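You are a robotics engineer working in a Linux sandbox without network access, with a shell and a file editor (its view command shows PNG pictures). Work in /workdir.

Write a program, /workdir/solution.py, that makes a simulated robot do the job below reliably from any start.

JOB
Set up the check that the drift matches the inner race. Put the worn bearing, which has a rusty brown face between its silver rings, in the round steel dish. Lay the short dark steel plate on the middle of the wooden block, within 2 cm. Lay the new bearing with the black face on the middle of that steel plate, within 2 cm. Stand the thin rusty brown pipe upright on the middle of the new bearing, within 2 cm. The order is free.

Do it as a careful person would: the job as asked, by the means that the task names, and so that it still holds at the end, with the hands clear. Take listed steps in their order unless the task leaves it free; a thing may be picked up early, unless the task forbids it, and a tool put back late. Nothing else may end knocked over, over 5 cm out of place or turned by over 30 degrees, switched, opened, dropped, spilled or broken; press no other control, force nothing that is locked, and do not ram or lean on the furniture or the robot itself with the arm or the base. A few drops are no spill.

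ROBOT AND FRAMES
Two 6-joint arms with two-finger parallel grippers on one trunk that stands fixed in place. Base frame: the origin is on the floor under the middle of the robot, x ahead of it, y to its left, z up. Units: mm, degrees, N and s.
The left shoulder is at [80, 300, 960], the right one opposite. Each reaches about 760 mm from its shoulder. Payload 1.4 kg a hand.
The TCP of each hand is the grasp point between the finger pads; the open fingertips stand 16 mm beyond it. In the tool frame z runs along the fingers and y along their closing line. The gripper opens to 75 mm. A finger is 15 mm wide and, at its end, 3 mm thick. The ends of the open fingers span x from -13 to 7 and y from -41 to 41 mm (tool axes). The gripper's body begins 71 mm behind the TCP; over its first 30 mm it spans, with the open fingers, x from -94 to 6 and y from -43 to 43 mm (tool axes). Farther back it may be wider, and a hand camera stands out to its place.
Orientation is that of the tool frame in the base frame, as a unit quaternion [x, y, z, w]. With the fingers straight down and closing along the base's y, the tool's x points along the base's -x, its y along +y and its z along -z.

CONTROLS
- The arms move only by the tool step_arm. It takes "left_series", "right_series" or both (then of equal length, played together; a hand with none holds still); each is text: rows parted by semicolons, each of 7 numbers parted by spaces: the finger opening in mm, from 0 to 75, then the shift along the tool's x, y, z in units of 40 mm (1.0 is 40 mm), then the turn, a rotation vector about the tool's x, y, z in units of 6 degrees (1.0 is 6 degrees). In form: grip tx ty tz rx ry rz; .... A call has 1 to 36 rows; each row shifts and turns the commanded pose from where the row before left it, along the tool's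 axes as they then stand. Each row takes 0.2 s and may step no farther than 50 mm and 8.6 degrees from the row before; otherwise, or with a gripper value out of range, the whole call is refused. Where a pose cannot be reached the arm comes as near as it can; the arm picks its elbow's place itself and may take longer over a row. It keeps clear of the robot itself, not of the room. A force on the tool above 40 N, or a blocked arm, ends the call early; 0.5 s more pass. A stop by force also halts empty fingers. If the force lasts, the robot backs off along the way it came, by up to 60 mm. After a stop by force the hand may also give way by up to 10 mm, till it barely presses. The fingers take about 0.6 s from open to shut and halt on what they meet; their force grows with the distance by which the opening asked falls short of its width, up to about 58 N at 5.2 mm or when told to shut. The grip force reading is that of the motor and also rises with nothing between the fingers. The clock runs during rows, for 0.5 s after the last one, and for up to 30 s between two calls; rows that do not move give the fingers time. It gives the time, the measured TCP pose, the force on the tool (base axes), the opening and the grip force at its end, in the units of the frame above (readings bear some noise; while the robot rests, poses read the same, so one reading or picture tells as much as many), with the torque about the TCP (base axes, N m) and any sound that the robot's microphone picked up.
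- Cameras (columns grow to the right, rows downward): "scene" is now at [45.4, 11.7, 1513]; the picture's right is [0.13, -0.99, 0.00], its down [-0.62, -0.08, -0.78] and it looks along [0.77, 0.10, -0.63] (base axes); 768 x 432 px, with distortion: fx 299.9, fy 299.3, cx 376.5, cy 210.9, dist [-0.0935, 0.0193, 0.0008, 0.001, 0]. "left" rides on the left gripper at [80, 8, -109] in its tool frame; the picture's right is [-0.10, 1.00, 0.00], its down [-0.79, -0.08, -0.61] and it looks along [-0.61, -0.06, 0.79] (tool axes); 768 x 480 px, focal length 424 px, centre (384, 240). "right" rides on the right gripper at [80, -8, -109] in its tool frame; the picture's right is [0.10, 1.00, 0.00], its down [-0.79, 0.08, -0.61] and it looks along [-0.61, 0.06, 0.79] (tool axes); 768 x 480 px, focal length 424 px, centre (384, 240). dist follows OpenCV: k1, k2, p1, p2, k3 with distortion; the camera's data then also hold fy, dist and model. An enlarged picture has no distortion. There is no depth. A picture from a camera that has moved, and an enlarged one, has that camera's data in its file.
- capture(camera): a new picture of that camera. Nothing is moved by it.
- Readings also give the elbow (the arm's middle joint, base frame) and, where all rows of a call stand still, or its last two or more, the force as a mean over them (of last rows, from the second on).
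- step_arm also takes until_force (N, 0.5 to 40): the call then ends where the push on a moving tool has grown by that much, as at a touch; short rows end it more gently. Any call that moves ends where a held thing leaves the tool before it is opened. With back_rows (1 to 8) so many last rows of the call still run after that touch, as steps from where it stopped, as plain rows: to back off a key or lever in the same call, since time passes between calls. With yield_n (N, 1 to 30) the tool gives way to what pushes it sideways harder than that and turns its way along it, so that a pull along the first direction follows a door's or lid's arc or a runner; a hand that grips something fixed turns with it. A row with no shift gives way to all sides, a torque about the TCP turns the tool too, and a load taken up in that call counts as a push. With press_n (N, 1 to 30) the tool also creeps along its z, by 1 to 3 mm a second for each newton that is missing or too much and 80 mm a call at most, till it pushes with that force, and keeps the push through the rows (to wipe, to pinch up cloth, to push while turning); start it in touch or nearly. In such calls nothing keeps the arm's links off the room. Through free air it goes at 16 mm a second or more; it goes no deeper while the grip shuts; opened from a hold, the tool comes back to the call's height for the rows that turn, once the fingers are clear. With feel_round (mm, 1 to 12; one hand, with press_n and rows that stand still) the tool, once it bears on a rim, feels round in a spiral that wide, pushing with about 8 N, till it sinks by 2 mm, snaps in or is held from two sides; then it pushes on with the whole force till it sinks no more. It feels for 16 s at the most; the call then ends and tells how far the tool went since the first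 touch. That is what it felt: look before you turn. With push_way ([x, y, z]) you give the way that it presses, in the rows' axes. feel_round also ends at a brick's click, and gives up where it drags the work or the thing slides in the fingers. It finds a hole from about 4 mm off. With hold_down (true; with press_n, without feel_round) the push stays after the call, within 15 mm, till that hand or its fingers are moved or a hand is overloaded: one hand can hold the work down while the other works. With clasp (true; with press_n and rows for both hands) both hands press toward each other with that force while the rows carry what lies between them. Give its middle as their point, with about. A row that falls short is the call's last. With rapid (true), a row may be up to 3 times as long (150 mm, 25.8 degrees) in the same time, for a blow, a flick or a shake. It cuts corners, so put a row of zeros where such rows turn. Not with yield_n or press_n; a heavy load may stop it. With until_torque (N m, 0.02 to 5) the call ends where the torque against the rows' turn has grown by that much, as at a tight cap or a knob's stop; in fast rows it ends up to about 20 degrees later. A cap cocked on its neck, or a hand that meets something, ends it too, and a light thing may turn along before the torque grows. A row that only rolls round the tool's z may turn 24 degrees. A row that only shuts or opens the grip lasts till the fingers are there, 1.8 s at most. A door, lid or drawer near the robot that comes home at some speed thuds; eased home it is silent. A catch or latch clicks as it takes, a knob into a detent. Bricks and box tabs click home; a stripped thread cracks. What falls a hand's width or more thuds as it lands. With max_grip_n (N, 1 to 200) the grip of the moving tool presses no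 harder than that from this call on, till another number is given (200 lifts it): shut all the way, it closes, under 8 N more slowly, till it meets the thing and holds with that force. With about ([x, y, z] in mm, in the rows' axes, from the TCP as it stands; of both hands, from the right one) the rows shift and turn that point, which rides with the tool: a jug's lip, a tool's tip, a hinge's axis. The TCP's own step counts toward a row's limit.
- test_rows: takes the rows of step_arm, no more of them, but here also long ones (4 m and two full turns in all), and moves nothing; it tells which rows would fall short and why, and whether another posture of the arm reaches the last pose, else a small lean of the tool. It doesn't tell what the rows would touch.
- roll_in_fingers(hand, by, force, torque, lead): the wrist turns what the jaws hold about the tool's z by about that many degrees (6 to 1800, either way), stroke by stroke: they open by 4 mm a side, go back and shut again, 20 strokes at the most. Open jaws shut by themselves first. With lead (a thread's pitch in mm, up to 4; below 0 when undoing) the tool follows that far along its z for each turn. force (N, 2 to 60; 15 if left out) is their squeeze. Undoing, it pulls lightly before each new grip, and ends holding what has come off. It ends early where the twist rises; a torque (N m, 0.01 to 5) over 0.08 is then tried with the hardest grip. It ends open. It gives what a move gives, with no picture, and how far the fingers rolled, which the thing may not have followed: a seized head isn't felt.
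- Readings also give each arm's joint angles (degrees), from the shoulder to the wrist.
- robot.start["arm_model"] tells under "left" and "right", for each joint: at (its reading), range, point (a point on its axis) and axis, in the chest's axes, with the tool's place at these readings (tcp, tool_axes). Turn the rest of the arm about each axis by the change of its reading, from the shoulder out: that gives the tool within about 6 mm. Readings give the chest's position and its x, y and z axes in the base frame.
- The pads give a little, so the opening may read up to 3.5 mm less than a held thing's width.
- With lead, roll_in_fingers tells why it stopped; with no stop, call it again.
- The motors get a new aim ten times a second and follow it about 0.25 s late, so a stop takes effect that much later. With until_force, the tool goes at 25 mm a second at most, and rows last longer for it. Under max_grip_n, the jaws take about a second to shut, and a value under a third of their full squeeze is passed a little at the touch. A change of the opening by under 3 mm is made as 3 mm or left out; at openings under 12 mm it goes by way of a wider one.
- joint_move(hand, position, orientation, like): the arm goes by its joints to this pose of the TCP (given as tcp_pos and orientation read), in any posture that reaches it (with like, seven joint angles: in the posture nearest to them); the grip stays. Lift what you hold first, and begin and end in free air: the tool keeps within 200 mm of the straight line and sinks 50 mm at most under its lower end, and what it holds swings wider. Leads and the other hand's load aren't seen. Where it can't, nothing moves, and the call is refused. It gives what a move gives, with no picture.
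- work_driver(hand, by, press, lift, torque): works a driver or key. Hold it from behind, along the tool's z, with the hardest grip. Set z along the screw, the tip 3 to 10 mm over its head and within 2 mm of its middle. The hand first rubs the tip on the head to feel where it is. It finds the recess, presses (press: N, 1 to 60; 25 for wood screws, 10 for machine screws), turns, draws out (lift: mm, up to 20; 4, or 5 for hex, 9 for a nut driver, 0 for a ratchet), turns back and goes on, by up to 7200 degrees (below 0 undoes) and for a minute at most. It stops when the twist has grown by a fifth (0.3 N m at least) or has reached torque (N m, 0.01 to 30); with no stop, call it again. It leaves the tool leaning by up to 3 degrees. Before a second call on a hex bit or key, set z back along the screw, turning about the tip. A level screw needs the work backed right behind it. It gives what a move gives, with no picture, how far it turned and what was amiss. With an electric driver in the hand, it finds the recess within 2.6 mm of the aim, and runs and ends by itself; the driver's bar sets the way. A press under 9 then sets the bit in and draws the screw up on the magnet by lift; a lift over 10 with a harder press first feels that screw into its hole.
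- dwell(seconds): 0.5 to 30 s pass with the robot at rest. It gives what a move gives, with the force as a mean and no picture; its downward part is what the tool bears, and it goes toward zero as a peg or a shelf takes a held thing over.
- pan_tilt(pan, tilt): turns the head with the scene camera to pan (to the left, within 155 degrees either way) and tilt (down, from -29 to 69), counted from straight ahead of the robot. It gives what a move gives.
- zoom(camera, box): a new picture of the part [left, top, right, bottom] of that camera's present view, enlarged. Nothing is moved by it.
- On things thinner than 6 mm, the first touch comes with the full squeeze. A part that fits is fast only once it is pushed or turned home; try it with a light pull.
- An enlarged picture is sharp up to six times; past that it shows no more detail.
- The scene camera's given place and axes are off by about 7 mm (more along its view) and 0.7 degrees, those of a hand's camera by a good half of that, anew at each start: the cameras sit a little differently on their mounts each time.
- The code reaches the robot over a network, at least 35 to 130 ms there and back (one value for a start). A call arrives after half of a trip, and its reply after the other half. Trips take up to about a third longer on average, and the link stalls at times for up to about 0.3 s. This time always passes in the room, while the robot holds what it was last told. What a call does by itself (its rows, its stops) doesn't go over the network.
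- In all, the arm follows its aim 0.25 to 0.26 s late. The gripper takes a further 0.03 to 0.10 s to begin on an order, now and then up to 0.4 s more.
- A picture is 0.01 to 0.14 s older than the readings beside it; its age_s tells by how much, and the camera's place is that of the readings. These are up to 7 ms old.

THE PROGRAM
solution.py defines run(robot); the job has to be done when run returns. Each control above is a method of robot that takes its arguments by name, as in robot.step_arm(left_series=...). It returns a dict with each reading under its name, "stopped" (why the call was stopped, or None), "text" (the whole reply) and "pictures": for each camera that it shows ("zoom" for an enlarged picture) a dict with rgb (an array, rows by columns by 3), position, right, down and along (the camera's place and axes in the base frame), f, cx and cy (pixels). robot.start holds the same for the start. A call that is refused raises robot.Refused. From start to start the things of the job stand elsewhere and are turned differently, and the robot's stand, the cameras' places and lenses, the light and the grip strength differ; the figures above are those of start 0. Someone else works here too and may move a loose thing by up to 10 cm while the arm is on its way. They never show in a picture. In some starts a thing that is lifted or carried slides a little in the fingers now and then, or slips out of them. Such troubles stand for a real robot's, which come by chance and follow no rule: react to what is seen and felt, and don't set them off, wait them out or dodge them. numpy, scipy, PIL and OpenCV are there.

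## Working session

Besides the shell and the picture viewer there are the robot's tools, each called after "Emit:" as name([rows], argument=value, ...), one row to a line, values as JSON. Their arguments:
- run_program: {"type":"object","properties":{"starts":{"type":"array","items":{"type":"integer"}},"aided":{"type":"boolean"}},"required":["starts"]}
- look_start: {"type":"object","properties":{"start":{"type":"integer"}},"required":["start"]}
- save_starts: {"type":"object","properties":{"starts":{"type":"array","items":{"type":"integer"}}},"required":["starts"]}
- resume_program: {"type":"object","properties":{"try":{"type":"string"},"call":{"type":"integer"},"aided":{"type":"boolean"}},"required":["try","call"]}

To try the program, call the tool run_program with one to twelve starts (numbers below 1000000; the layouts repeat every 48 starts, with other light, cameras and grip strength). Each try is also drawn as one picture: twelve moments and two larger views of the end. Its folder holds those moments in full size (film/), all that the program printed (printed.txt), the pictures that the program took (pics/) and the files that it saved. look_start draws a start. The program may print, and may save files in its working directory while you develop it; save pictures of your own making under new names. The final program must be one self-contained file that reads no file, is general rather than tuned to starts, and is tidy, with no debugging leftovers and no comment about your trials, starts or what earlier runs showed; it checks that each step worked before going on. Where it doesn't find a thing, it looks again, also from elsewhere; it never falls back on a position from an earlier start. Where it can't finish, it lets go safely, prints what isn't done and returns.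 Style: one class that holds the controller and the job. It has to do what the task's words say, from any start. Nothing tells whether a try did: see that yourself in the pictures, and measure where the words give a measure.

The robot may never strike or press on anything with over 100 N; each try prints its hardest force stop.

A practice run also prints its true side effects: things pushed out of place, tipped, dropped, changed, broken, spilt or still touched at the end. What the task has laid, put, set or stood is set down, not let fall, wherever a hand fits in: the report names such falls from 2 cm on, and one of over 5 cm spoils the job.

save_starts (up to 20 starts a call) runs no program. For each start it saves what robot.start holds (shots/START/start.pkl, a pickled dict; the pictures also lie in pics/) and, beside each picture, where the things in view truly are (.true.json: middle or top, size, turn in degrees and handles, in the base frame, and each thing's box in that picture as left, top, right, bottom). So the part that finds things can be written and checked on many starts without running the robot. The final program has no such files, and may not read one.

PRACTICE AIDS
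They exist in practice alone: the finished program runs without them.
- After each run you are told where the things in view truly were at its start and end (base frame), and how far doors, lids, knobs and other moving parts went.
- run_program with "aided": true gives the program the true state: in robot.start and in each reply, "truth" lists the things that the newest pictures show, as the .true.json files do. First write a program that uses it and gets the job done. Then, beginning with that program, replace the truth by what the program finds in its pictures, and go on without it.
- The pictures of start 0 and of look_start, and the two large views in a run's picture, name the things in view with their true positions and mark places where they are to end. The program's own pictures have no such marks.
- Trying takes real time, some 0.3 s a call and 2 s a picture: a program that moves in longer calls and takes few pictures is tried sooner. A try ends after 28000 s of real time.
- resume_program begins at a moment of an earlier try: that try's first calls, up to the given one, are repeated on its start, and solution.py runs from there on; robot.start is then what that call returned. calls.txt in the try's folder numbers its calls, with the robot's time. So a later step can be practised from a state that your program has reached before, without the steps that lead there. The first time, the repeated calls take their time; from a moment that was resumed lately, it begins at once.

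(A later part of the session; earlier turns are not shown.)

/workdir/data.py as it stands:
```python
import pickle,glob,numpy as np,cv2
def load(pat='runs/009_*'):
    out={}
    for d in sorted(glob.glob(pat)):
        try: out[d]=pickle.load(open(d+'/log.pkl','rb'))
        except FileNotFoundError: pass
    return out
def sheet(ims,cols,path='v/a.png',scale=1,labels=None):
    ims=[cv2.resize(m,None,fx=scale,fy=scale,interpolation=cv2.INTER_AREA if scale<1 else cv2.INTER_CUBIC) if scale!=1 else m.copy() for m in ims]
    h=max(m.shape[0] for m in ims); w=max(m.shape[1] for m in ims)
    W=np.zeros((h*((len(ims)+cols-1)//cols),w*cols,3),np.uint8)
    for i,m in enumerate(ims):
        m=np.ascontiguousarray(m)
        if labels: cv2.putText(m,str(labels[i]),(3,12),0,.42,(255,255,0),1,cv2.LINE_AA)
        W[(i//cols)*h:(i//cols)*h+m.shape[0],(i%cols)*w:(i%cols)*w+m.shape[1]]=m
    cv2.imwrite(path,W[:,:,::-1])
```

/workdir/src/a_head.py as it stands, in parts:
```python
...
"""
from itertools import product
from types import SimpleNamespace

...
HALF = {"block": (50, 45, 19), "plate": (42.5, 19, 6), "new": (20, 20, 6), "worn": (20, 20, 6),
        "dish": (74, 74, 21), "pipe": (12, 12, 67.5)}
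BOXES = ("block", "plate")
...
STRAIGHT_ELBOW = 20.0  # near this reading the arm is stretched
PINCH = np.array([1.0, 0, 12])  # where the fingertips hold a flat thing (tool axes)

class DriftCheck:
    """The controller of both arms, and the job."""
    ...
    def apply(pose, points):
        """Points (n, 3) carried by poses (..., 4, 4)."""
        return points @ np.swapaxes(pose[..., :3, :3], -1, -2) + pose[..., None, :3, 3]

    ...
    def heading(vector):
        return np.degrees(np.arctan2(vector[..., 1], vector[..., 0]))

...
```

```bash
cd /workdir && cat > an4.py <<'E'
import pickle,numpy as np
np.set_printoptions(precision=1,suppress=True,linewidth=170)
for s in (3,4):
    out=pickle.load(open(f'runs/011_start{s}/fr.pkl','rb'))
    for m in range(4):
        E=np.array([o[1] for o in out if o[0]==m])
        print(s,m,'pos',np.sqrt((E[:,:,:3]**2).sum(-1).mean(0)),'xy',np.sqrt((E[:,:,:2]**2).sum(-1).mean(0)),'rot deg',np.sqrt((E[:,:,3:]**2).sum(-1).mean(0))*.573)
    print(np.array([o[1][0] for o in out]).mean(0))
    D=np.array([o[2] for o in out]); print('desc',D.mean(0),D.std(0))
    D=np.array([o[3] for o in out]); print('dq',np.round(D.mean(0),2)*10,D.std(0)*10)
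E
python3 an4.py
```

```text
3 0 pos [7.1 2.6 2.  1.8 1.5] xy [2.7 1.2 0.9 1.1 0.9] rot deg [1.  0.3 0.4 0.3 0.3]
3 1 pos [9.  4.3 5.3 3.1 2.1] xy [4.  1.8 2.2 1.3 1.7] rot deg [1.5 0.7 0.7 0.5 0.3]
3 2 pos [ 8.5 10.9 12.4 12.3 11.2] xy [3.  4.7 4.6 5.5 5.8] rot deg [1.2 1.9 1.8 2.1 1.9]
3 3 pos [10.8  3.9  3.   4.3  2.2] xy [3.5 1.3 1.1 1.5 0.8] rot deg [1.7 0.6 0.3 0.7 0.4]
[ 0.3  0.1  5.8  0.2 -1.3  0.1]
desc [0.2 0.  6.2] [0.8 0.7 3.5]
dq [-0.  23.6  1.2 -1.8  0.2  0.3] [0.8 5.2 7.5 5.7 1.3 1. ]
4 0 pos [10.8  3.3  2.5  2.5  3.9] xy [2.8 1.6 1.2 1.  0.8] rot deg [1.3 0.6 0.4 0.4 0.3]
4 1 pos [9.6 5.3 4.5 3.4 1.5] xy [4.2 2.1 2.1 1.  0.7] rot deg [1.8 0.6 0.8 0.5 0.3]
4 2 pos [ 6.6  8.1  9.7 12.   9.6] xy [2.  3.2 4.2 4.9 4.5] rot deg [0.9 1.3 1.7 1.9 1.8]
4 3 pos [9.6 3.2 3.1 2.9 4.1] xy [4.6 1.3 1.1 0.9 1.1] rot deg [1.7 0.5 0.4 0.4 0.6]
[ 0.7 -0.1  5.6  0.1 -1.4 -0.1]
desc [-0. -0.  5.] [1.2 0.5 3.5]
dq [ 0.  23.1  4.4 -3.8  0.4  0. ] [0.8 5.3 9.9 6.2 1.6 0.8]
```

```bash
cd /workdir && python3 -c "
from data import *
D=load()
ims=[];lab=[]
for d,(log,T,st) in list(D.items())[:3]:
    for l in log:
        if l['tag']=='over': ims.append(l['pic']['rgb']); lab.append(d[-8:])
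sheet(ims,2,'v/a.png',1,lab)
ims=[];lab=[]
d=list(D)[0]
for l in D[d][0]:
    if l['tag'][:2] in('fa','ne','z_'): ims.append(l['pic']['rgb']); lab.append(l['tag'])
sheet(ims,4,'v/b.png',.6,lab)
print({k:(v if k!='rgb' else v.shape) for k,v in D[d][0][-1]['pic'].items()})
"
```

```text
{'position': array([ 332.9,  293.5, 1022.2]), 'right': array([0.1409, 0.9899, 0.0149]), 'down': array([ 0.5823, -0.095 ,  0.8074]), 'along': array([ 0.8006, -0.105 , -0.5899]), 'f': 424.2, 'cx': 384.0, 'cy': 240.0, 'age_s': 0.033, 'rgb': (480, 768, 3)}
```

View /workdir/v/a.png

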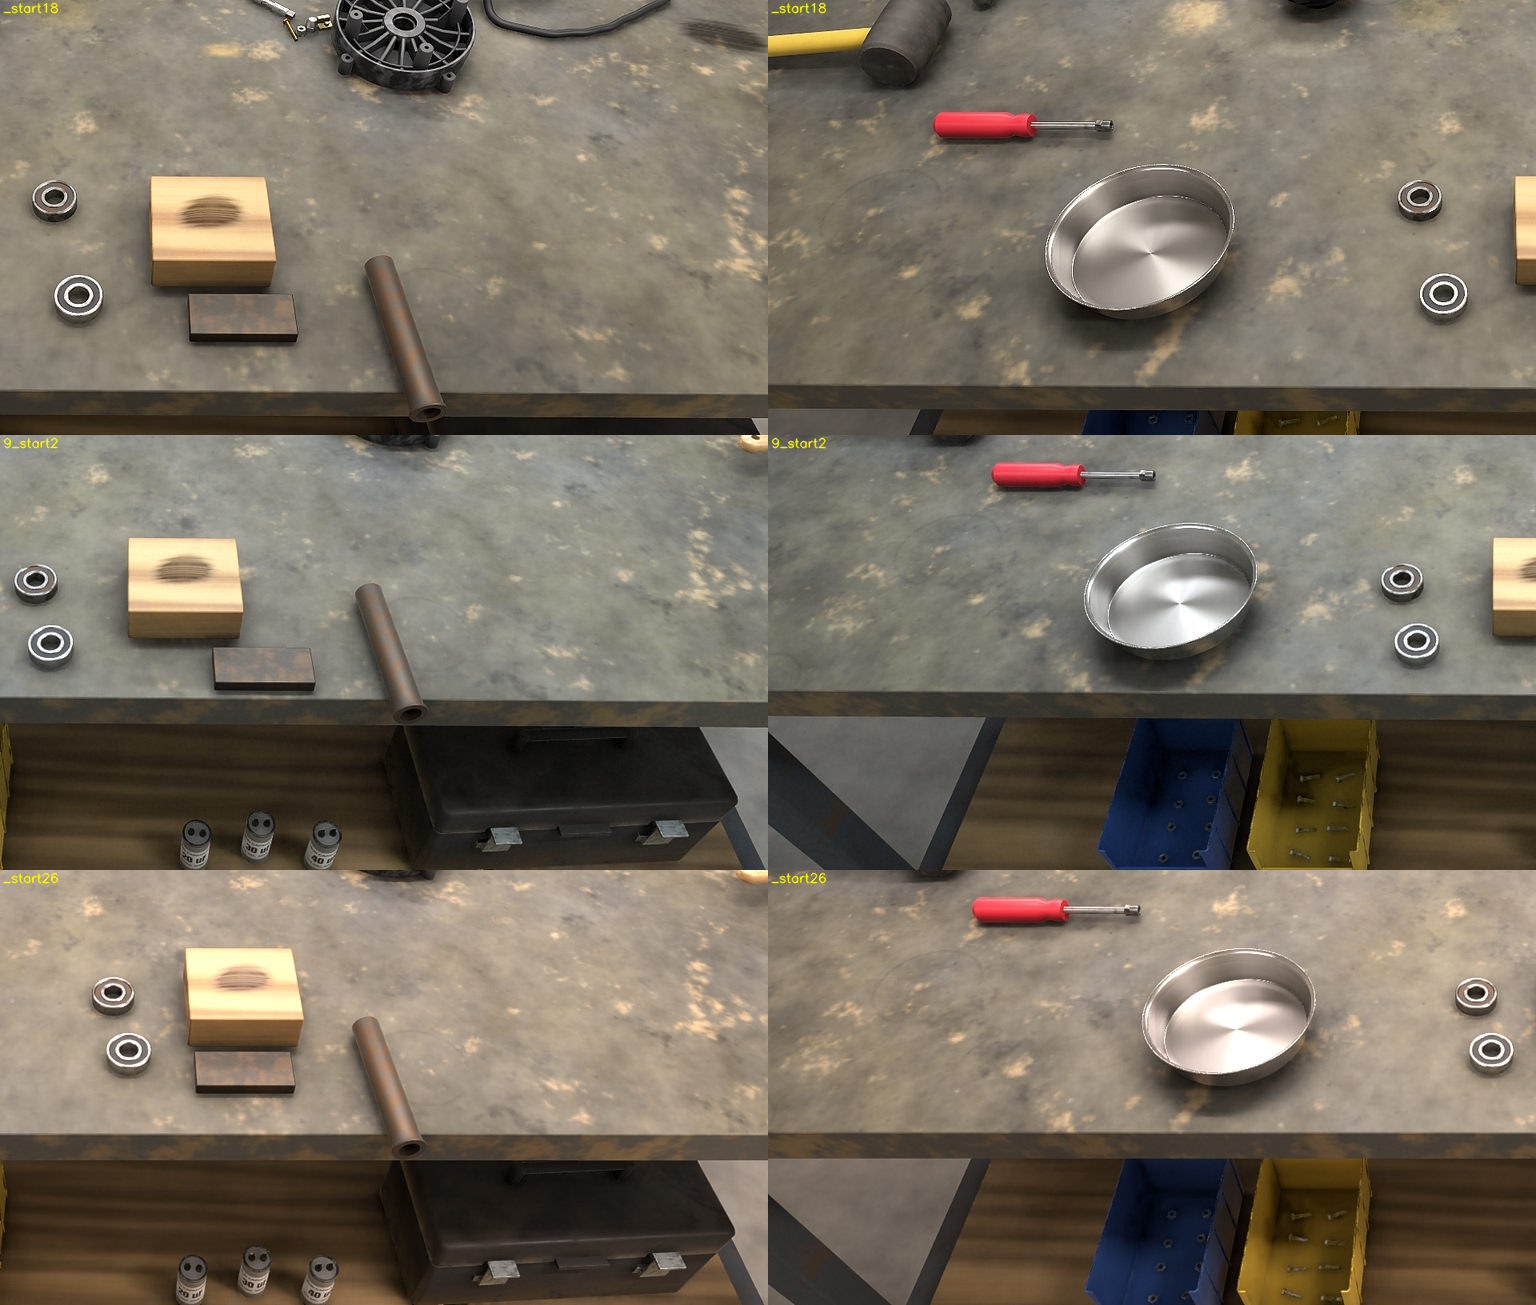

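View /workdir/v/b.png

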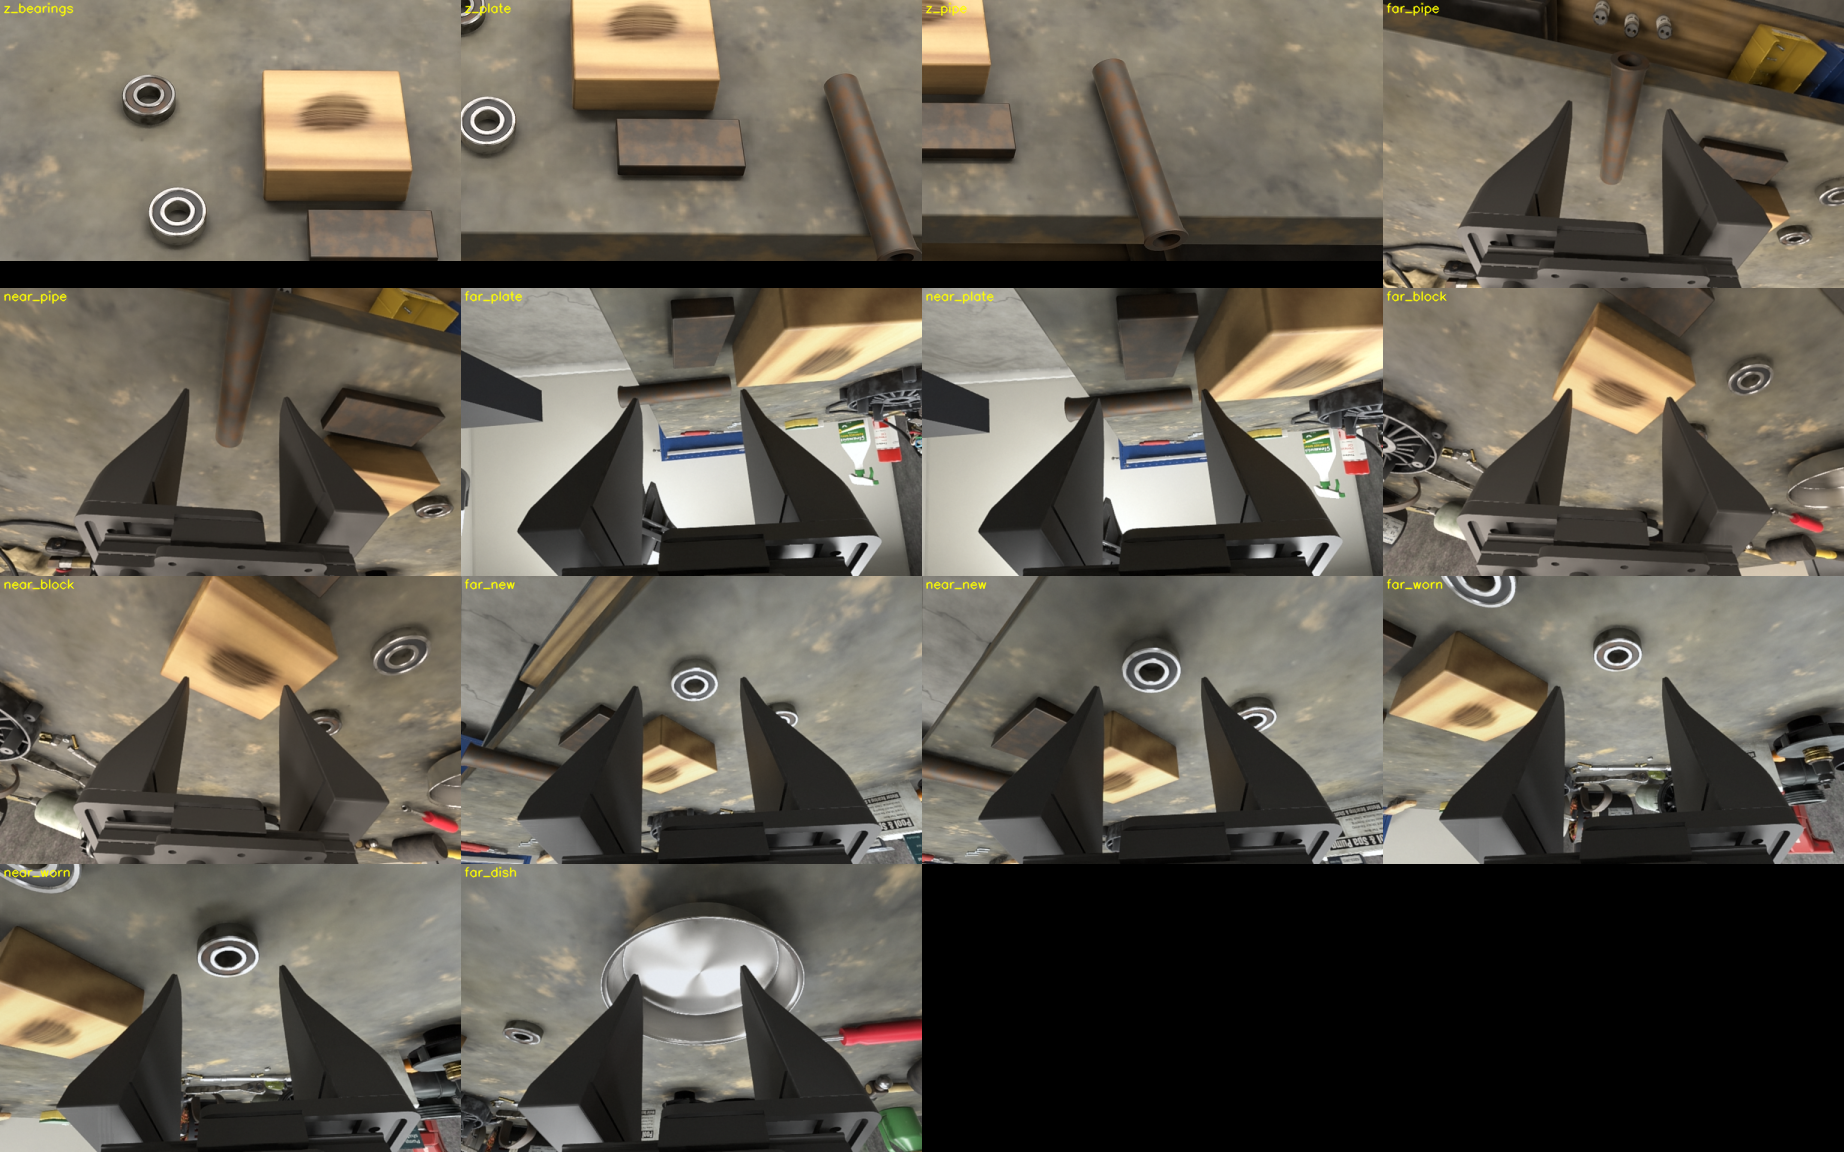

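```bash
cd /workdir && python3 - <<'E'
import pickle,numpy as np,cv2,json,glob
from scipy.spatial.transform import Rotation as R
np.set_printoptions(precision=2,suppress=True,linewidth=170)
st=pickle.load(open('shots/0/start.pkl','rb'))
print(np.array(st['arm_model']['right']['range']).T)
print(np.array(st['arm_model']['right']['point']),st['arm_model']['right']['tcp'])
L=pickle.load(open('runs/006_start0/log.pkl','rb'))
L=L[0] if isinstance(L,tuple) else L
for l in L: print(type(l), (l.keys(),l.get('tag')) if isinstance(l,dict) else [type(x) if not isinstance(x,str) else x for x in l])
zs=set()
for s in range(48):
    t=json.load(open(glob.glob(f'shots/{s}/pics/*scene.true.json')[0]))
    t=t if isinstance(t,list) else t.get('things',t)
    for a in t:
        if a['name']=='hardwood block': zs.add(a['centre'][2])
print(zs)
E
```

```text
[[-148.  -88.    0.    2.  -88.    2. -118.]
 [ 173.  118.    0.  175.   88.  178.  118.]]
[[  60.  -300.   -40.9]
 [  80.  -300.1    0. ]
 [  80.  -300.1    0. ]
 [ 199.1 -300.6  235.6]
 [ 441.2 -301.7  164.8]
 [ 480.9 -301.9   90.9]
 [ 441.5 -301.7   55.5]] [397.9, -301.7, -75.7]
<class 'dict'> (dict_keys(['tag', 'cam', 'pic', 'st', 'truth']), '')
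<class 'dict'> (dict_keys(['tag', 'cam', 'pic', 'st', 'truth']), 'side')
<class 'dict'> (dict_keys(['tag', 'cam', 'pic', 'st', 'truth']), 'top')
<class 'dict'> (dict_keys(['tag', 'cam', 'pic', 'st', 'truth']), 'open')
<class 'dict'> (dict_keys(['tag', 'cam', 'pic', 'st', 'truth']), '40')
<class 'dict'> (dict_keys(['tag', 'cam', 'pic', 'st', 'truth']), '0')Traceback (most recent call last):
  File "<stdin>", line 15, in <module>
KeyError: 'centre'
```

```bash
cd /workdir && python3 - <<'E'
import pickle,numpy as np,cv2,json,glob
from scipy.spatial.transform import Rotation as R
from data import *
np.set_printoptions(precision=1,suppress=True,linewidth=170)
L=pickle.load(open('runs/006_start0/log.pkl','rb'))
L=L[0] if isinstance(L,tuple) else L
ims=[]
for l in L:
    if l['tag'] not in('open','40'): continue
    p=l['pic']; s=l['st']; g=s['right_finger_gap']
    Rt=R.from_quat(s['right_orientation']).as_matrix(); t=np.array(s['right_tcp_pos'])
    Rc=Rt.T@np.stack([p['right'],p['down'],p['along']],1); c=Rt.T@(p['position']-t)
    gray=p['rgb'].astype(float).mean(2); ims.append(p['rgb'])
    print(l['tag'],g,c)
    m=gray<(np.median(gray[:150])+np.median(gray[300:330,200:240]))/2
    for side,(a,b) in ((-1,(60,384)),(1,(384,740))):
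        rows=[v for v in range(150,360) if m[v,a:b].any()]
        for v in rows[1:130:12]:
            us=a+np.nonzero(m[v,a:b])[0]; lo,hi=us.min()-.5,us.max()+.5
            inner,outer=(hi,lo) if side<0 else (lo,hi)
            di=Rc@[(inner-384)/p['f'],(v-240)/p['f'],1]; do=Rc@[(outer-384)/p['f'],(v-240)/p['f'],1]
            print(side,v,'inner',c+di*(side*g/2-c[1])/di[1],'outer',c+do*(6-c[0])/do[0]-[0,side*g/2,0])
sheet(ims,2)
zs=set()
for s in range(48):
    t=json.load(open(glob.glob(f'shots/{s}/pics/*scene.true.json')[0]))
    t=t if isinstance(t,list) else t.get('things',t)
    for a in t:
        if a['name']=='hardwood block' and 'centre' in a: zs.add(a['centre'][2])
print(zs)
E
```

```text
open 75.1 [  81.    -7.3 -108.2]
-1 151 inner [ 43.8 -37.5 -38.1] outer [  6.  -32.4  32.7]
-1 163 inner [ 38.  -37.5 -31.8] outer [  6.  -24.2  25. ]
-1 175 inner [ 31.6 -37.5 -25.1] outer [  6.  -16.6  17.8]
-1 187 inner [  5.1 -37.5  14.4] outer [ 6.  -9.9 11.1]
-1 199 inner [  0.2 -37.5  14.5] outer [ 6.  -4.4  4.7]
-1 211 inner [-32.7 -37.5  56.1] outer [ 6.  -5.7 -2.2]
-1 223 inner [-53.1 -37.5  75. ] outer [ 6.  -6.8 -8.6]
-1 235 inner [-76.9 -37.5  95.8] outer [  6.   -8.2 -14.5]
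-1 247 inner [ 395.9  -37.5 -503.6] outer [  6.  -10.6 -20.2]
-1 259 inner [-374.4  -37.5  422.6] outer [  6.  -12.7 -25.3]
-1 271 inner [ 1252.1   -37.5 -1410.2] outer [  6.  -14.8 -30.2]
1 151 inner [ 50.3  37.5 -36.1] outer [  6.  137.4  83. ]
1 163 inner [ 50.   37.5 -40.2] outer [  6.  127.2  68.5]
1 175 inner [ 50.1  37.5 -44.8] outer [  6.  118.2  55.6]
1 187 inner [ 49.4  37.5 -47.6] outer [ 6.  99.8 42.3]
1 199 inner [-39.   37.5  88.3] outer [ 6.  92.2 31.9]
1 211 inner [-184.9   37.5  293.5] outer [ 6.  68.8 20.1]
1 223 inner [-182.5   37.6  266.6] outer [6.  2.8 3.3]
1 235 inner [-186.6   37.5  250.4] outer [ 6.   3.9 -3. ]
1 247 inner [-385.4   37.5  477.3] outer [ 6.   5.2 -8.8]
1 259 inner [-147.2   37.5  164.8] outer [  6.    6.4 -14.2]
1 271 inner [-138.6   37.5  140.2] outer [  6.    8.4 -19.2]
40 40.0 [  80.8   -7.1 -108.6]
-1 151 inner [ 65.2 -20.  -79.2] outer [  6. -51.  32.]
-1 163 inner [ 62.8 -20.  -76.4] outer [  6.  -42.4  24.4]
-1 175 inner [ 60.2 -20.  -73.9] outer [  6.  -35.2  17.2]
-1 187 inner [ 55.8 -20.  -68.6] outer [  6.  -27.7  10.6]
-1 199 inner [  4.  -20.   10.9] outer [  6.  -21.7   4.3]
-1 211 inner [ -1.1 -20.   11.4] outer [  6.  -15.2  -1.5]
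-1 223 inner [ -6.5 -20.   11.9] outer [ 6.  -9.4 -6.9]
-1 235 inner [ -7.4 -20.    6.1] outer [  6.   -7.5 -12.6]
-1 247 inner [-145.9  -20.   172.1] outer [  6.  -12.6 -18.6]
-1 259 inner [-988.3  -20.  1146.9] outer [  6.  -12.2 -23.6]
-1 271 inner [ 1103.4   -20.  -1245.9] outer [  6.  -14.1 -28.6]
1 151 inner [ 62.3  20.  -64.9] outer [  6.  155.5  83. ]
1 163 inner [ 62.1  20.  -67.4] outer [  6.  145.3  68.4]
1 175 inner [ 62.1  20.  -70. ] outer [  6.  136.2  55.5]
1 187 inner [ 61.7  20.  -71.9] outer [  6.  116.8  41.9]
1 199 inner [ 60.9  20.  -72.7] outer [  6.  109.2  31.5]
1 211 inner [-102.2   20.   167.9] outer [ 6.  86.2 19.7]
1 223 inner [-81.5  20.  122.6] outer [ 6.  66.   9.4]
1 235 inner [-80.   20.  107.3] outer [ 6.   4.9 -5.6]
1 247 inner [-188.    20.   229.6] outer [  6.    5.8 -11.3]
1 259 inner [-92.5  20.   98.4] outer [  6.    7.9 -16.5]
1 271 inner [-103.2   20.    98.7] outer [  6.    9.8 -21.4]
{879.0}
```

View /workdir/v/a.png

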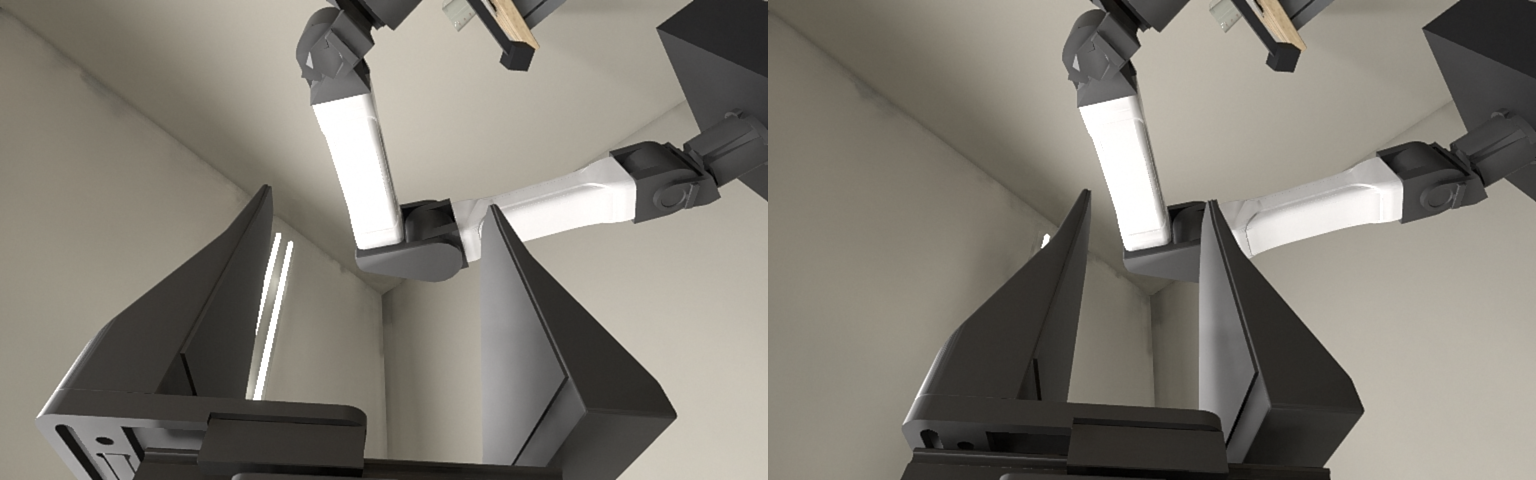

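```bash
cd /workdir && cat > src/b_vision.py <<'E'

    # ---------------------------------------------------------------- pictures

    def view_of(self, picture):
        """A picture with its camera and, per pixel, how clear an edge is there and its direction."""
        axes = np.stack([picture["right"], picture["down"], picture["along"]], 1)
        rgb = np.asarray(picture["rgb"], np.float32)
        tone = np.log(cv2.GaussianBlur(rgb, (0, 0), 0.7) + 25)
        across, down = (cv2.Sobel(tone, -1, *order, scale=1 / 8) for order in ((1, 0), (0, 1)))
        edges = np.dstack([(across ** 2 - down ** 2).mean(2), (2 * across * down).mean(2)])
        strength = np.sqrt((across ** 2 + down ** 2).mean(2))[..., None]
        edges /= (strength + 1e-6) * (strength + 0.035)
        return SimpleNamespace(
            pose=self.pose(Rotation.from_matrix(axes).as_matrix(), picture["position"]), rgb=rgb,
            f=picture["f"], centre=np.array([picture["cx"], picture["cy"]]), edges=edges,
            seen=np.ones(rgb.shape[:2], np.float32), blurred={})

    @staticmethod
    def pixels(view, points):
        """Where points, in the camera's axes, lie in its picture."""
        return view.f * points[..., :2] / np.maximum(points[..., 2:], 1) + view.centre

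    @staticmethod
    def sample(image, pixels):
        """The image's values at pixels (m, n, 2); zero outside it."""
        return cv2.remap(image, pixels.astype(np.float32), None, cv2.INTER_LINEAR)

    @staticmethod
    @cache
    def outline(name):
        """Points on a thing's edges: place, direction, and the normals of the two faces there."""
        rows = []
        x, y, z = np.eye(3)

        def line(start, end, first, second):
            start, way = np.array(start, float), np.subtract(end, start)
            count = 2 + int(np.linalg.norm(way) / 9)
            rows.extend((start + way * (i + 0.5) / count, way / count, first, second)
                        for i in range(count))

        def circle(radius, height, face, wall):
            count = 16 + int(radius / 3)
            for t in np.arange(count) * 2 * np.pi / count:
                out = x * np.cos(t) + y * np.sin(t)
                rows.append((radius * out + height * z, np.cross(z, out) * 2 * np.pi * radius / count,
                             face * z, wall * out))

        if name == "finger":
            for edge in FINGER_EDGES:
                for start, end in zip(edge, edge[1:]):
                    line(start, end, x, -z)
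        elif name in BOXES:
            for turn, one, two in product(range(3), (-1, 1), (-1, 1)):
                way, first, second = np.roll(np.eye(3), turn, 0) * [[1], [one], [two]]
                line((first + second - way) * HALF[name], (first + second + way) * HALF[name],
                     first, second)
        elif name == "dish":
            circle(74, 21, 1, 0)
            circle(DISH_FLOOR, -19, 0, -1)
        elif name == "pipe":
            for side, radius in ((-1, 12), (1, 14)):
                line((0, 12 * side, -67.5), (0, 12 * side, 60), x, x)
                circle(radius, 67.5 * side, side, 1)
                circle(8.5, 67.5 * side, side, 0)
        else:
            for radius in (8.5, 12, 17, 20):
                circle(radius, 6, 1, 0)
            circle(20, -6, 0, 1)
        return np.array(rows).transpose(1, 0, 2)

    def match(self, view, name, poses, blur=0):
        """For poses of a thing in the camera's axes: pixels of outline on edges, and in view."""
        if blur not in view.blurred:
            edges = view.edges * view.seen[..., None]
            edges = cv2.GaussianBlur(edges, (0, 0), blur) * (1 + 0.6 * blur) if blur else edges
            view.blurred[blur] = np.dstack([edges, view.seen]).astype(np.float32)
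        eye = -np.einsum("mi,mij->mj", poses[:, :3, 3], poses[:, :3, :3])
        if name not in (*BOXES, "finger"):
            spin = self.turn("Z", self.heading(eye))
            poses, eye = poses @ self.pose(spin), np.einsum("mi,mij->mj", eye, spin)
        places, ways, *normals = self.outline(name)
        facing = np.maximum(*[eye @ normal.T - (places * normal).sum(1) for normal in normals]) > 0
        poses = poses.astype(np.float32)
        starts, ends = (self.pixels(view, self.apply(poses, (places + side * ways).astype("f")))
                        for side in (-0.5, 0.5))
        found = self.sample(view.blurred[blur], (starts + ends) / 2)
        right, down = np.moveaxis(ends - starts, -1, 0)
        length = np.hypot(right, down) + 1e-6
        along = (found[..., 0] * (down ** 2 - right ** 2) - 2 * found[..., 1] * right * down) / length
        return (along * facing).sum(1), (length * found[..., 2] * facing).sum(1)

    def clearness(self, view, name, poses, blur=0):
        """The share, about 0 to 0.8, of a thing's outline that shows at poses in the map."""
        on_edges, in_view = self.match(view, name, np.linalg.inv(view.pose) @ poses, blur)
        return on_edges / (in_view + 60)

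    def nudges(self, steps):
        """Poses from small steps (..., 6): a shift in mm and a rotation vector in degrees."""
        return self.pose(Rotation.from_rotvec(steps[..., 3:], degrees=True).as_matrix(),
                         steps[..., :3])

    def search(self, score, spread, blurs, count=200):
        """The step, of about the given spread, that scores best as the picture is sharpened."""
        spread = np.asarray(spread, float)
        middle, scatter = np.zeros(len(spread)), np.eye(len(spread))
        for blur in np.repeat(blurs, 3):
            tries = self.random.multivariate_normal(middle, scatter, count)
            tries[0] = middle
            merit = score(tries * spread, blur) - 0.002 * (tries ** 2 * (spread > 0)).sum(1)
            best = tries[np.argsort(-merit)[:count // 10]]
            scatter = 0.2 * scatter + 0.8 * (best - middle).T @ (best - middle) / len(best)
            middle = best[:len(best) // 2].mean(0)
        return middle * spread
E
python3 - <<'E'
import re
s=open('/workdir/src/a_head.py').read()
s=s.replace("from itertools import product\n","from functools import cache\nfrom itertools import product\n")
s=s.replace("PINCH = np.array","""DISH_FLOOR = 60
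FINGER_EDGES = (((6, 2.5, 16), (6, 4.5, 0), (6, 8, -16), (6, 13, -30)), ((0, 0, 16), (-45, 0, -26)))
PINCH = np.array""")
open('/workdir/src/a_head.py','w').write(s)
E
cat > lab.py <<'E'
import numpy as np,cv2,pickle,glob,types,time
from data import *
np.set_printoptions(precision=1,suppress=True,linewidth=170)
import os
SRC=''.join(open(f).read() for f in sorted(glob.glob('/workdir/src/[a-f]_*.py')))
exec(compile(SRC,'sol','exec'))
def make(start):
    return DriftCheck(types.SimpleNamespace(start=start))
def draw(J,im,view,name,cam_pose,col=(0,255,0),k=1):
    P=cam_pose.copy(); eye=-P[:3,3]@P[:3,:3]
    if name not in (*BOXES,'finger'):
        sp=J.turn('Z',J.heading(eye)); P=P@J.pose(sp); eye=eye@sp
    pl,w,*ns=J.outline(name); f=np.maximum(*[eye@n.T-(pl*n).sum(1) for n in ns])>0
    for a,b in zip(J.pixels(view,J.apply(P,pl-.2*w))[f],J.pixels(view,J.apply(P,pl+.2*w))[f]):
        if np.abs(a).max()<5000: cv2.line(im,tuple(np.int32(((a+.5)*k-.5)*16)),tuple(np.int32(((b+.5)*k-.5)*16)),col,1,cv2.LINE_AA,4)
def toolpose(st,h): return DriftCheck.pose(Rotation.from_quat(st[h+'_orientation']).as_matrix(),st[h+'_tcp_pos'])
E
cat > fing.py <<'E'
from lab import *
import lab
D=load(); items=[]
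for d,(log,T,st) in D.items():
    J=make(st)
    for l in log:
        if l['tag'][:3] in('far','nea'):
            v=J.view_of(l['pic']); h=l['cam']; M=np.linalg.inv(toolpose(l['st'],h))@v.pose
            items.append((d[-7:]+h,v,M,l['st'][h+'_finger_gap'],l))
def fit(v,M,g):
    def sc(st,b):
        P=np.linalg.inv(M)@J.pose(place=-st); r=[J.match(v,'finger',P@J.pose(np.diag([1,s,1]),(0,s*g/2,0)),b) for s in(-1,1)]
        return (r[0][0]+r[1][0])/(r[0][1]+r[1][1])
    s=J.search(sc,[4,4,4],(8,4,2,1,0)); return s,sc(s[None],0)[0]
ims=[];last=None;A=[]
for k,v,M,g,l in items:
    s,q=fit(v,M,g); A.append(s)
    if k!=last:
        print('\n',k,M[:3,3],end=' '); im=l['pic']['rgb'].copy(); im=cv2.resize(im,None,fx=2,fy=2,interpolation=cv2.INTER_CUBIC)
        for sd in(-1,1): draw(J,im,v,'finger',np.linalg.inv(M)@J.pose(place=-s)@J.pose(np.diag([1,sd,1]),(0,sd*g/2,0)),k=2)
        ims.append(im[300:760,350:1200])
    print(s,round(q,2),end=' '); last=k
print('\n',np.mean(A,0))
sheet(ims[:4],2)
E
time python3 fing.py
```

```text
 start18right [  80.8   -8.4 -108.6] [-4.5 -2.3 -6.3] 0.63 [-4.4 -2.3 -6.9] 0.63 
 start18left [  79.3    7.9 -109.4] [-7.8  0.6  4.9] 0.66 [-8.3  0.2  6.2] 0.54 
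 start18right [  80.8   -7.7 -109. ] [-4.5 -2.9 -5.7] 0.63 [-4.4 -2.6 -6.2] 0.59 
 start18left [  79.8    6.9 -109.7] [-8.5  1.3  3.9] 0.55 [-8.   1.2  3.9] 0.55 [-7.9  1.1  4. ] 0.66 [-7.8  1.   2.2] 0.59 [-8.8  0.3  4.3] 0.61 
 _start2right [  80.    -6.8 -108.7] [-1.2  4.3  0.5] 0.62 [-1.2  5.   0.3] 0.63 [-3.2  5.1  5.2] 0.48 [-1.3  5.3  0.4] 0.51 [-0.4  5.3  0.2] 0.64 [-0.7  5.1 -0.7] 0.63 
 _start2left [  80.     8.4 -109.9] [ 1.6 -5.4  2.2] 0.44 [ 1.9 -5.7 -0.9] 0.48 [ 1.8 -5.5 -0.5] 0.47 [ 1.7 -5.7  0.5] 0.59 [ 1.8 -5.5 -0.4] 0.5 
 start26right [  81.    -7.2 -108.8] [ 2.2 -0.3 -7.8] 0.61 [  2.6  -0.1 -10.1] 0.63 [ 2.3 -0.4 -5.9] 0.56 [ 1.5 -0.4 -4. ] 0.51 [ 1.  -0.1 -4.2] 0.42 [ 1.3  0.2 -3.6] 0.5 
 start26left [  80.4    7.6 -110.3] [ 2.1  2.3 -4.3] 0.55 [ 1.7  2.3 -3.8] 0.46 [ 2.8  2.1 -5.2] 0.53 [ 2.5  2.2 -5. ] 0.59 [ 2.3  1.9 -5.1] 0.58 
 start30right [  79.9   -7.3 -108.8] [-0.2 -1.6 -2. ] 0.6 [-0.5 -1.8 -2. ] 0.6 
 start30left [  80.1    8.3 -109.9] [ 1.4 -1.4 -1.7] 0.54 [ 0.1 -1.2  1. ] 0.48 
 start30right [  80.1   -7.5 -108.3] [-0.6 -1.7 -1.8] 0.63 [-0.4 -1.8 -2.3] 0.62 
 start30left [  79.9    8.6 -109.9] [ 1.5 -1.9 -3. ] 0.6 [ 1.1 -1.7 -2.7] 0.6 [ 1.3 -1.8 -1.9] 0.62 [-0.8 -1.6  3. ] 0.48 [ 0.9 -1.7 -0.4] 0.56 
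 start39right [  79.9   -6.9 -108.6] [ 1.7 -1.1 -4.6] 0.59 [ 1.4 -0.8 -4.9] 0.57 [ 0.3  0.8 -1.6] 0.36 [ 1.9  0.2 -4.1] 0.46 [ 1.1 -0.7 -3.9] 0.56 [ 1.1 -1.3 -3.7] 0.49 [ 0.5 -1.3 -1.6] 0.49 [ 1.7 -0.3 -4.6] 0.64 
 start39left [  79.3    8.4 -109.8] [-1.6 -4.2  4.8] 0.39 
 _start6right [  81.6   -8.2 -108.4] [-4.1  1.6 -6.4] 0.64 [-4.2  1.2 -6.4] 0.62 [-4.   1.4 -3.8] 0.38 [-3.2  0.8 -5.4] 0.44 
 _start6left [  80.     7.3 -110. ] [2.5 2.2 2.4] 0.48 [1.9 2.6 3.7] 0.45 [1.5 2.2 1.8] 0.64 [1.7 1.9 4. ] 0.51 [1.7 2.4 3.9] 0.44 [0.7 3.1 9. ] 0.41 [2.2 2.  1.7] 0.64 
 [-0.7  0.  -1.3]
real	0m6.553s
user	0m4.967s
sys	0m1.775s
```

View /workdir/v/a.png

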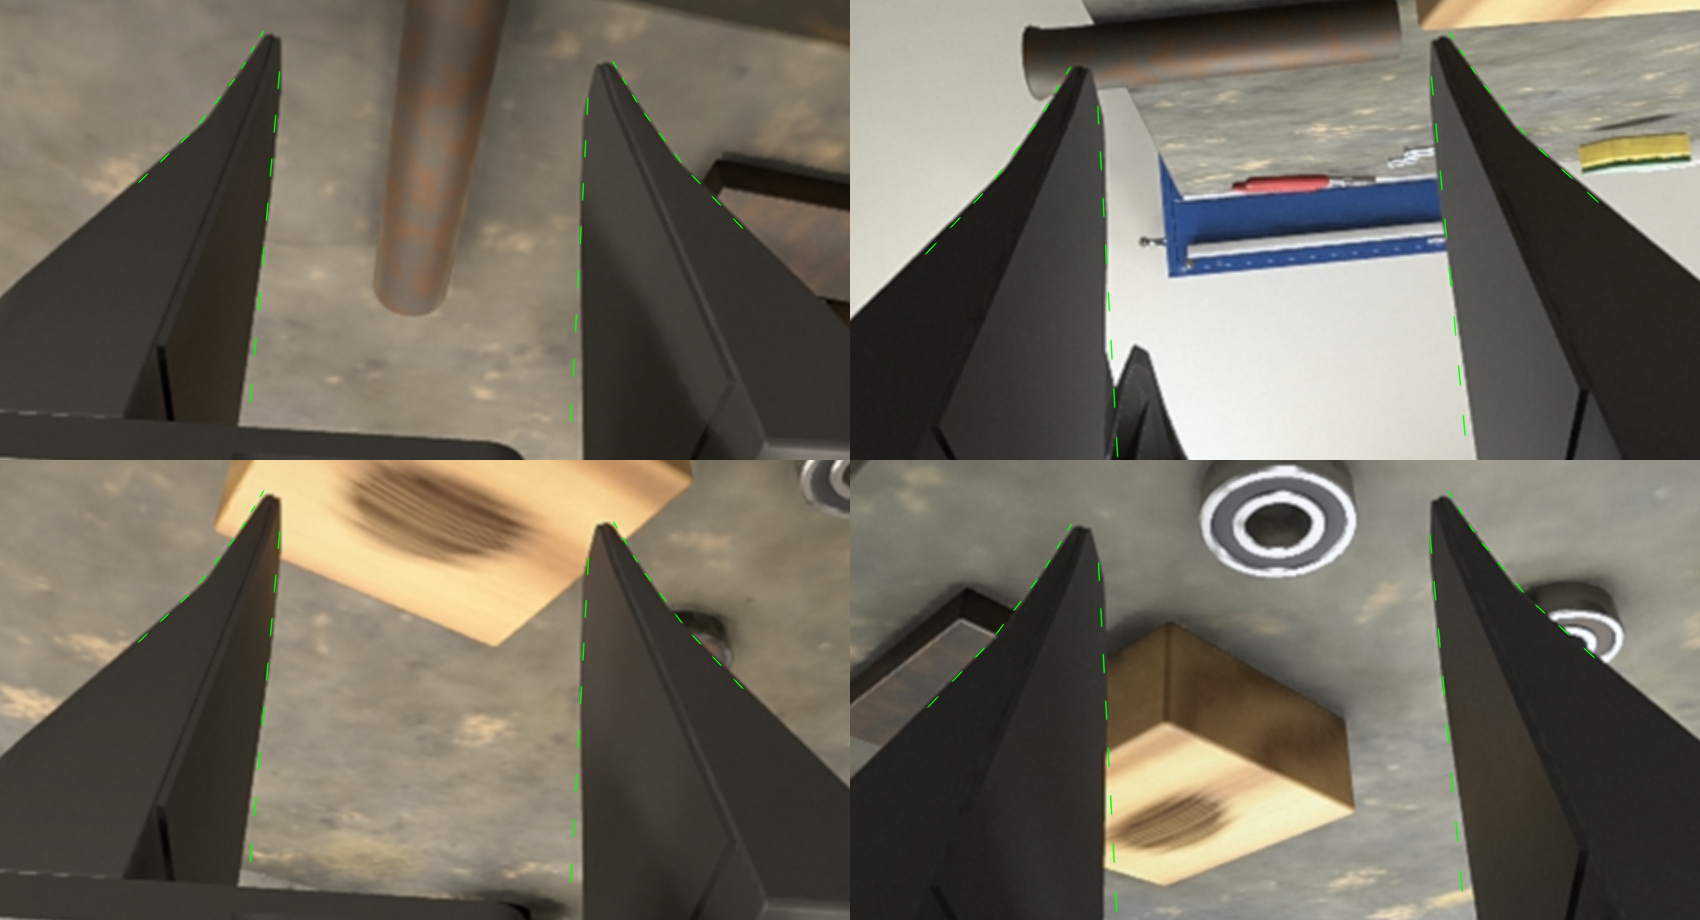

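```bash
cd /workdir && cat > fing2.py <<'E'
from lab import *
from scipy.optimize import minimize
D=load(); cams={}
for d,(log,T,st) in D.items():
    J=make(st)
    for l in log:
        if l['tag'][:3] in('far','nea'):
            v=J.view_of(l['pic']); h=l['cam']; M=np.linalg.inv(toolpose(l['st'],h))@v.pose
            cams.setdefault(d[-7:]+h,[]).append((v,M,l['st'][h+'_finger_gap']))
C=[]
for k,L in cams.items():
    if len(L)<3: continue
    v=L[0][0]; v.edges=np.mean([x[0].edges for x in L],0); v.rgb=np.median([x[0].rgb for x in L],0)
    M=J.pose(Rotation.from_matrix([x[1][:3,:3] for x in L]).mean().as_matrix(),[80,8 if 'left' in k else -8,-109])
    C.append([k,v,M,np.mean([x[2] for x in L]),np.zeros(3)])
ZO=[16,8,0,-8,-16,-26,-40,-52]; XI=[0,-8,-16,-32,-55]
def setshape(p):
    import lab
    lab.FINGER_EDGES=(tuple((6,t,z) for t,z in zip(p[:8],ZO)),tuple((x,0,z) for x,z in zip(XI,p[8:13])),((6,p[0],p[13]),(6,0,p[13])))
    DriftCheck.outline.cache_clear()
def sc(c,st,b):
    k,v,M,g,_=c; P=np.linalg.inv(M)@J.pose(place=-st); r=[J.match(v,'finger',P@J.pose(np.diag([1,s,1]),(0,s*g/2,0)),b) for s in(-1,1)]
    return (r[0][0]+r[1][0])/(r[0][1]+r[1][1])
p=np.array([2.,3.3,4.6,6,8,11.5,18,24, 16,10,2,-14,-38,16.])
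for it in range(5):
    setshape(p)
    for c in C: c[4]=J.search(lambda s,b:sc(c,s,b),[4,4,4],(8,4,2,1,0,0))
    print(np.mean([sc(c,c[4][None],0)[0] for c in C]).round(3),np.mean([c[4] for c in C],0),p)
    for b in (3,1,0) if it<2 else (1,0):
      for i in range(14):
        if i in(13,): continue
        def f(x):
            q=p.copy(); q[i]+=x; setshape(q); return np.mean([sc(c,c[4][None],b)[0] for c in C])
        xs=np.linspace(-1,1,9)*(.5+b*.5)*(3 if i>=8 else 1); p[i]+=xs[np.argmax([f(x) for x in xs])]
setshape(p); ims=[]
for c in C:
    k,v,M,g,s=c; print(k,s,sc(c,s[None],0))
    im=cv2.resize(v.rgb.astype(np.uint8),None,fx=2,fy=2,interpolation=cv2.INTER_CUBIC)
    for sd in(-1,1): draw(J,im,v,'finger',np.linalg.inv(M)@J.pose(place=-s)@J.pose(np.diag([1,sd,1]),(0,sd*g/2,0)),k=2)
    ims.append(im[300:800,250:1300])
sheet(ims[:2],1)
E
time python3 fing2.py
```

```text
0.499 [-0.9  0.1 -0.9] [  2.    3.3   4.6   6.    8.   11.5  18.   24.   16.   10.    2.  -14.  -38.   16. ]
0.695 [-0.8  0.1 -1.1] [  1.5   3.    4.3   5.6   8.   12.2  18.   22.9  17.1  15.6   6.5 -23.8 -29.4  16. ]
0.729 [-0.8  0.1 -1.1] [  1.6   3.2   4.3   5.6   7.9  12.2  18.1  22.9  17.5  15.2   8.  -24.1 -18.9  16. ]
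0.741 [-0.8  0.1 -1.1] [  1.5   3.2   4.3   5.6   8.   12.2  18.1  22.9  17.5  15.2   8.  -24.1 -14.4  16. ]
0.752 [-0.9  0.1 -0.8] [  1.5   3.2   4.3   5.6   8.   12.2  18.1  22.9  17.5  15.2   8.  -22.6  -9.9  16. ]
start18right [-4.2 -2.7 -3.7] [0.8]
start18left [-8.9  0.2  5.5] [0.8]
_start2right [-1.6  5.6  2.3] [0.8]
_start2left [ 1.3 -5.1 -0.2] [0.7]
start26right [ 2.8  0.6 -5.9] [0.8]
start26left [ 1.8  1.7 -3.6] [0.7]
start30right [-1.4 -1.   1.5] [0.8]
start30left [ 1.2 -1.2 -2.4] [0.8]
start39right [ 0.7 -0.1 -1.4] [0.7]
_start6right [-3.2  1.4 -3.3] [0.8]
_start6left [1.8 1.8 2.2] [0.7]
real	0m7.214s
user	0m6.463s
sys	0m0.935s
```

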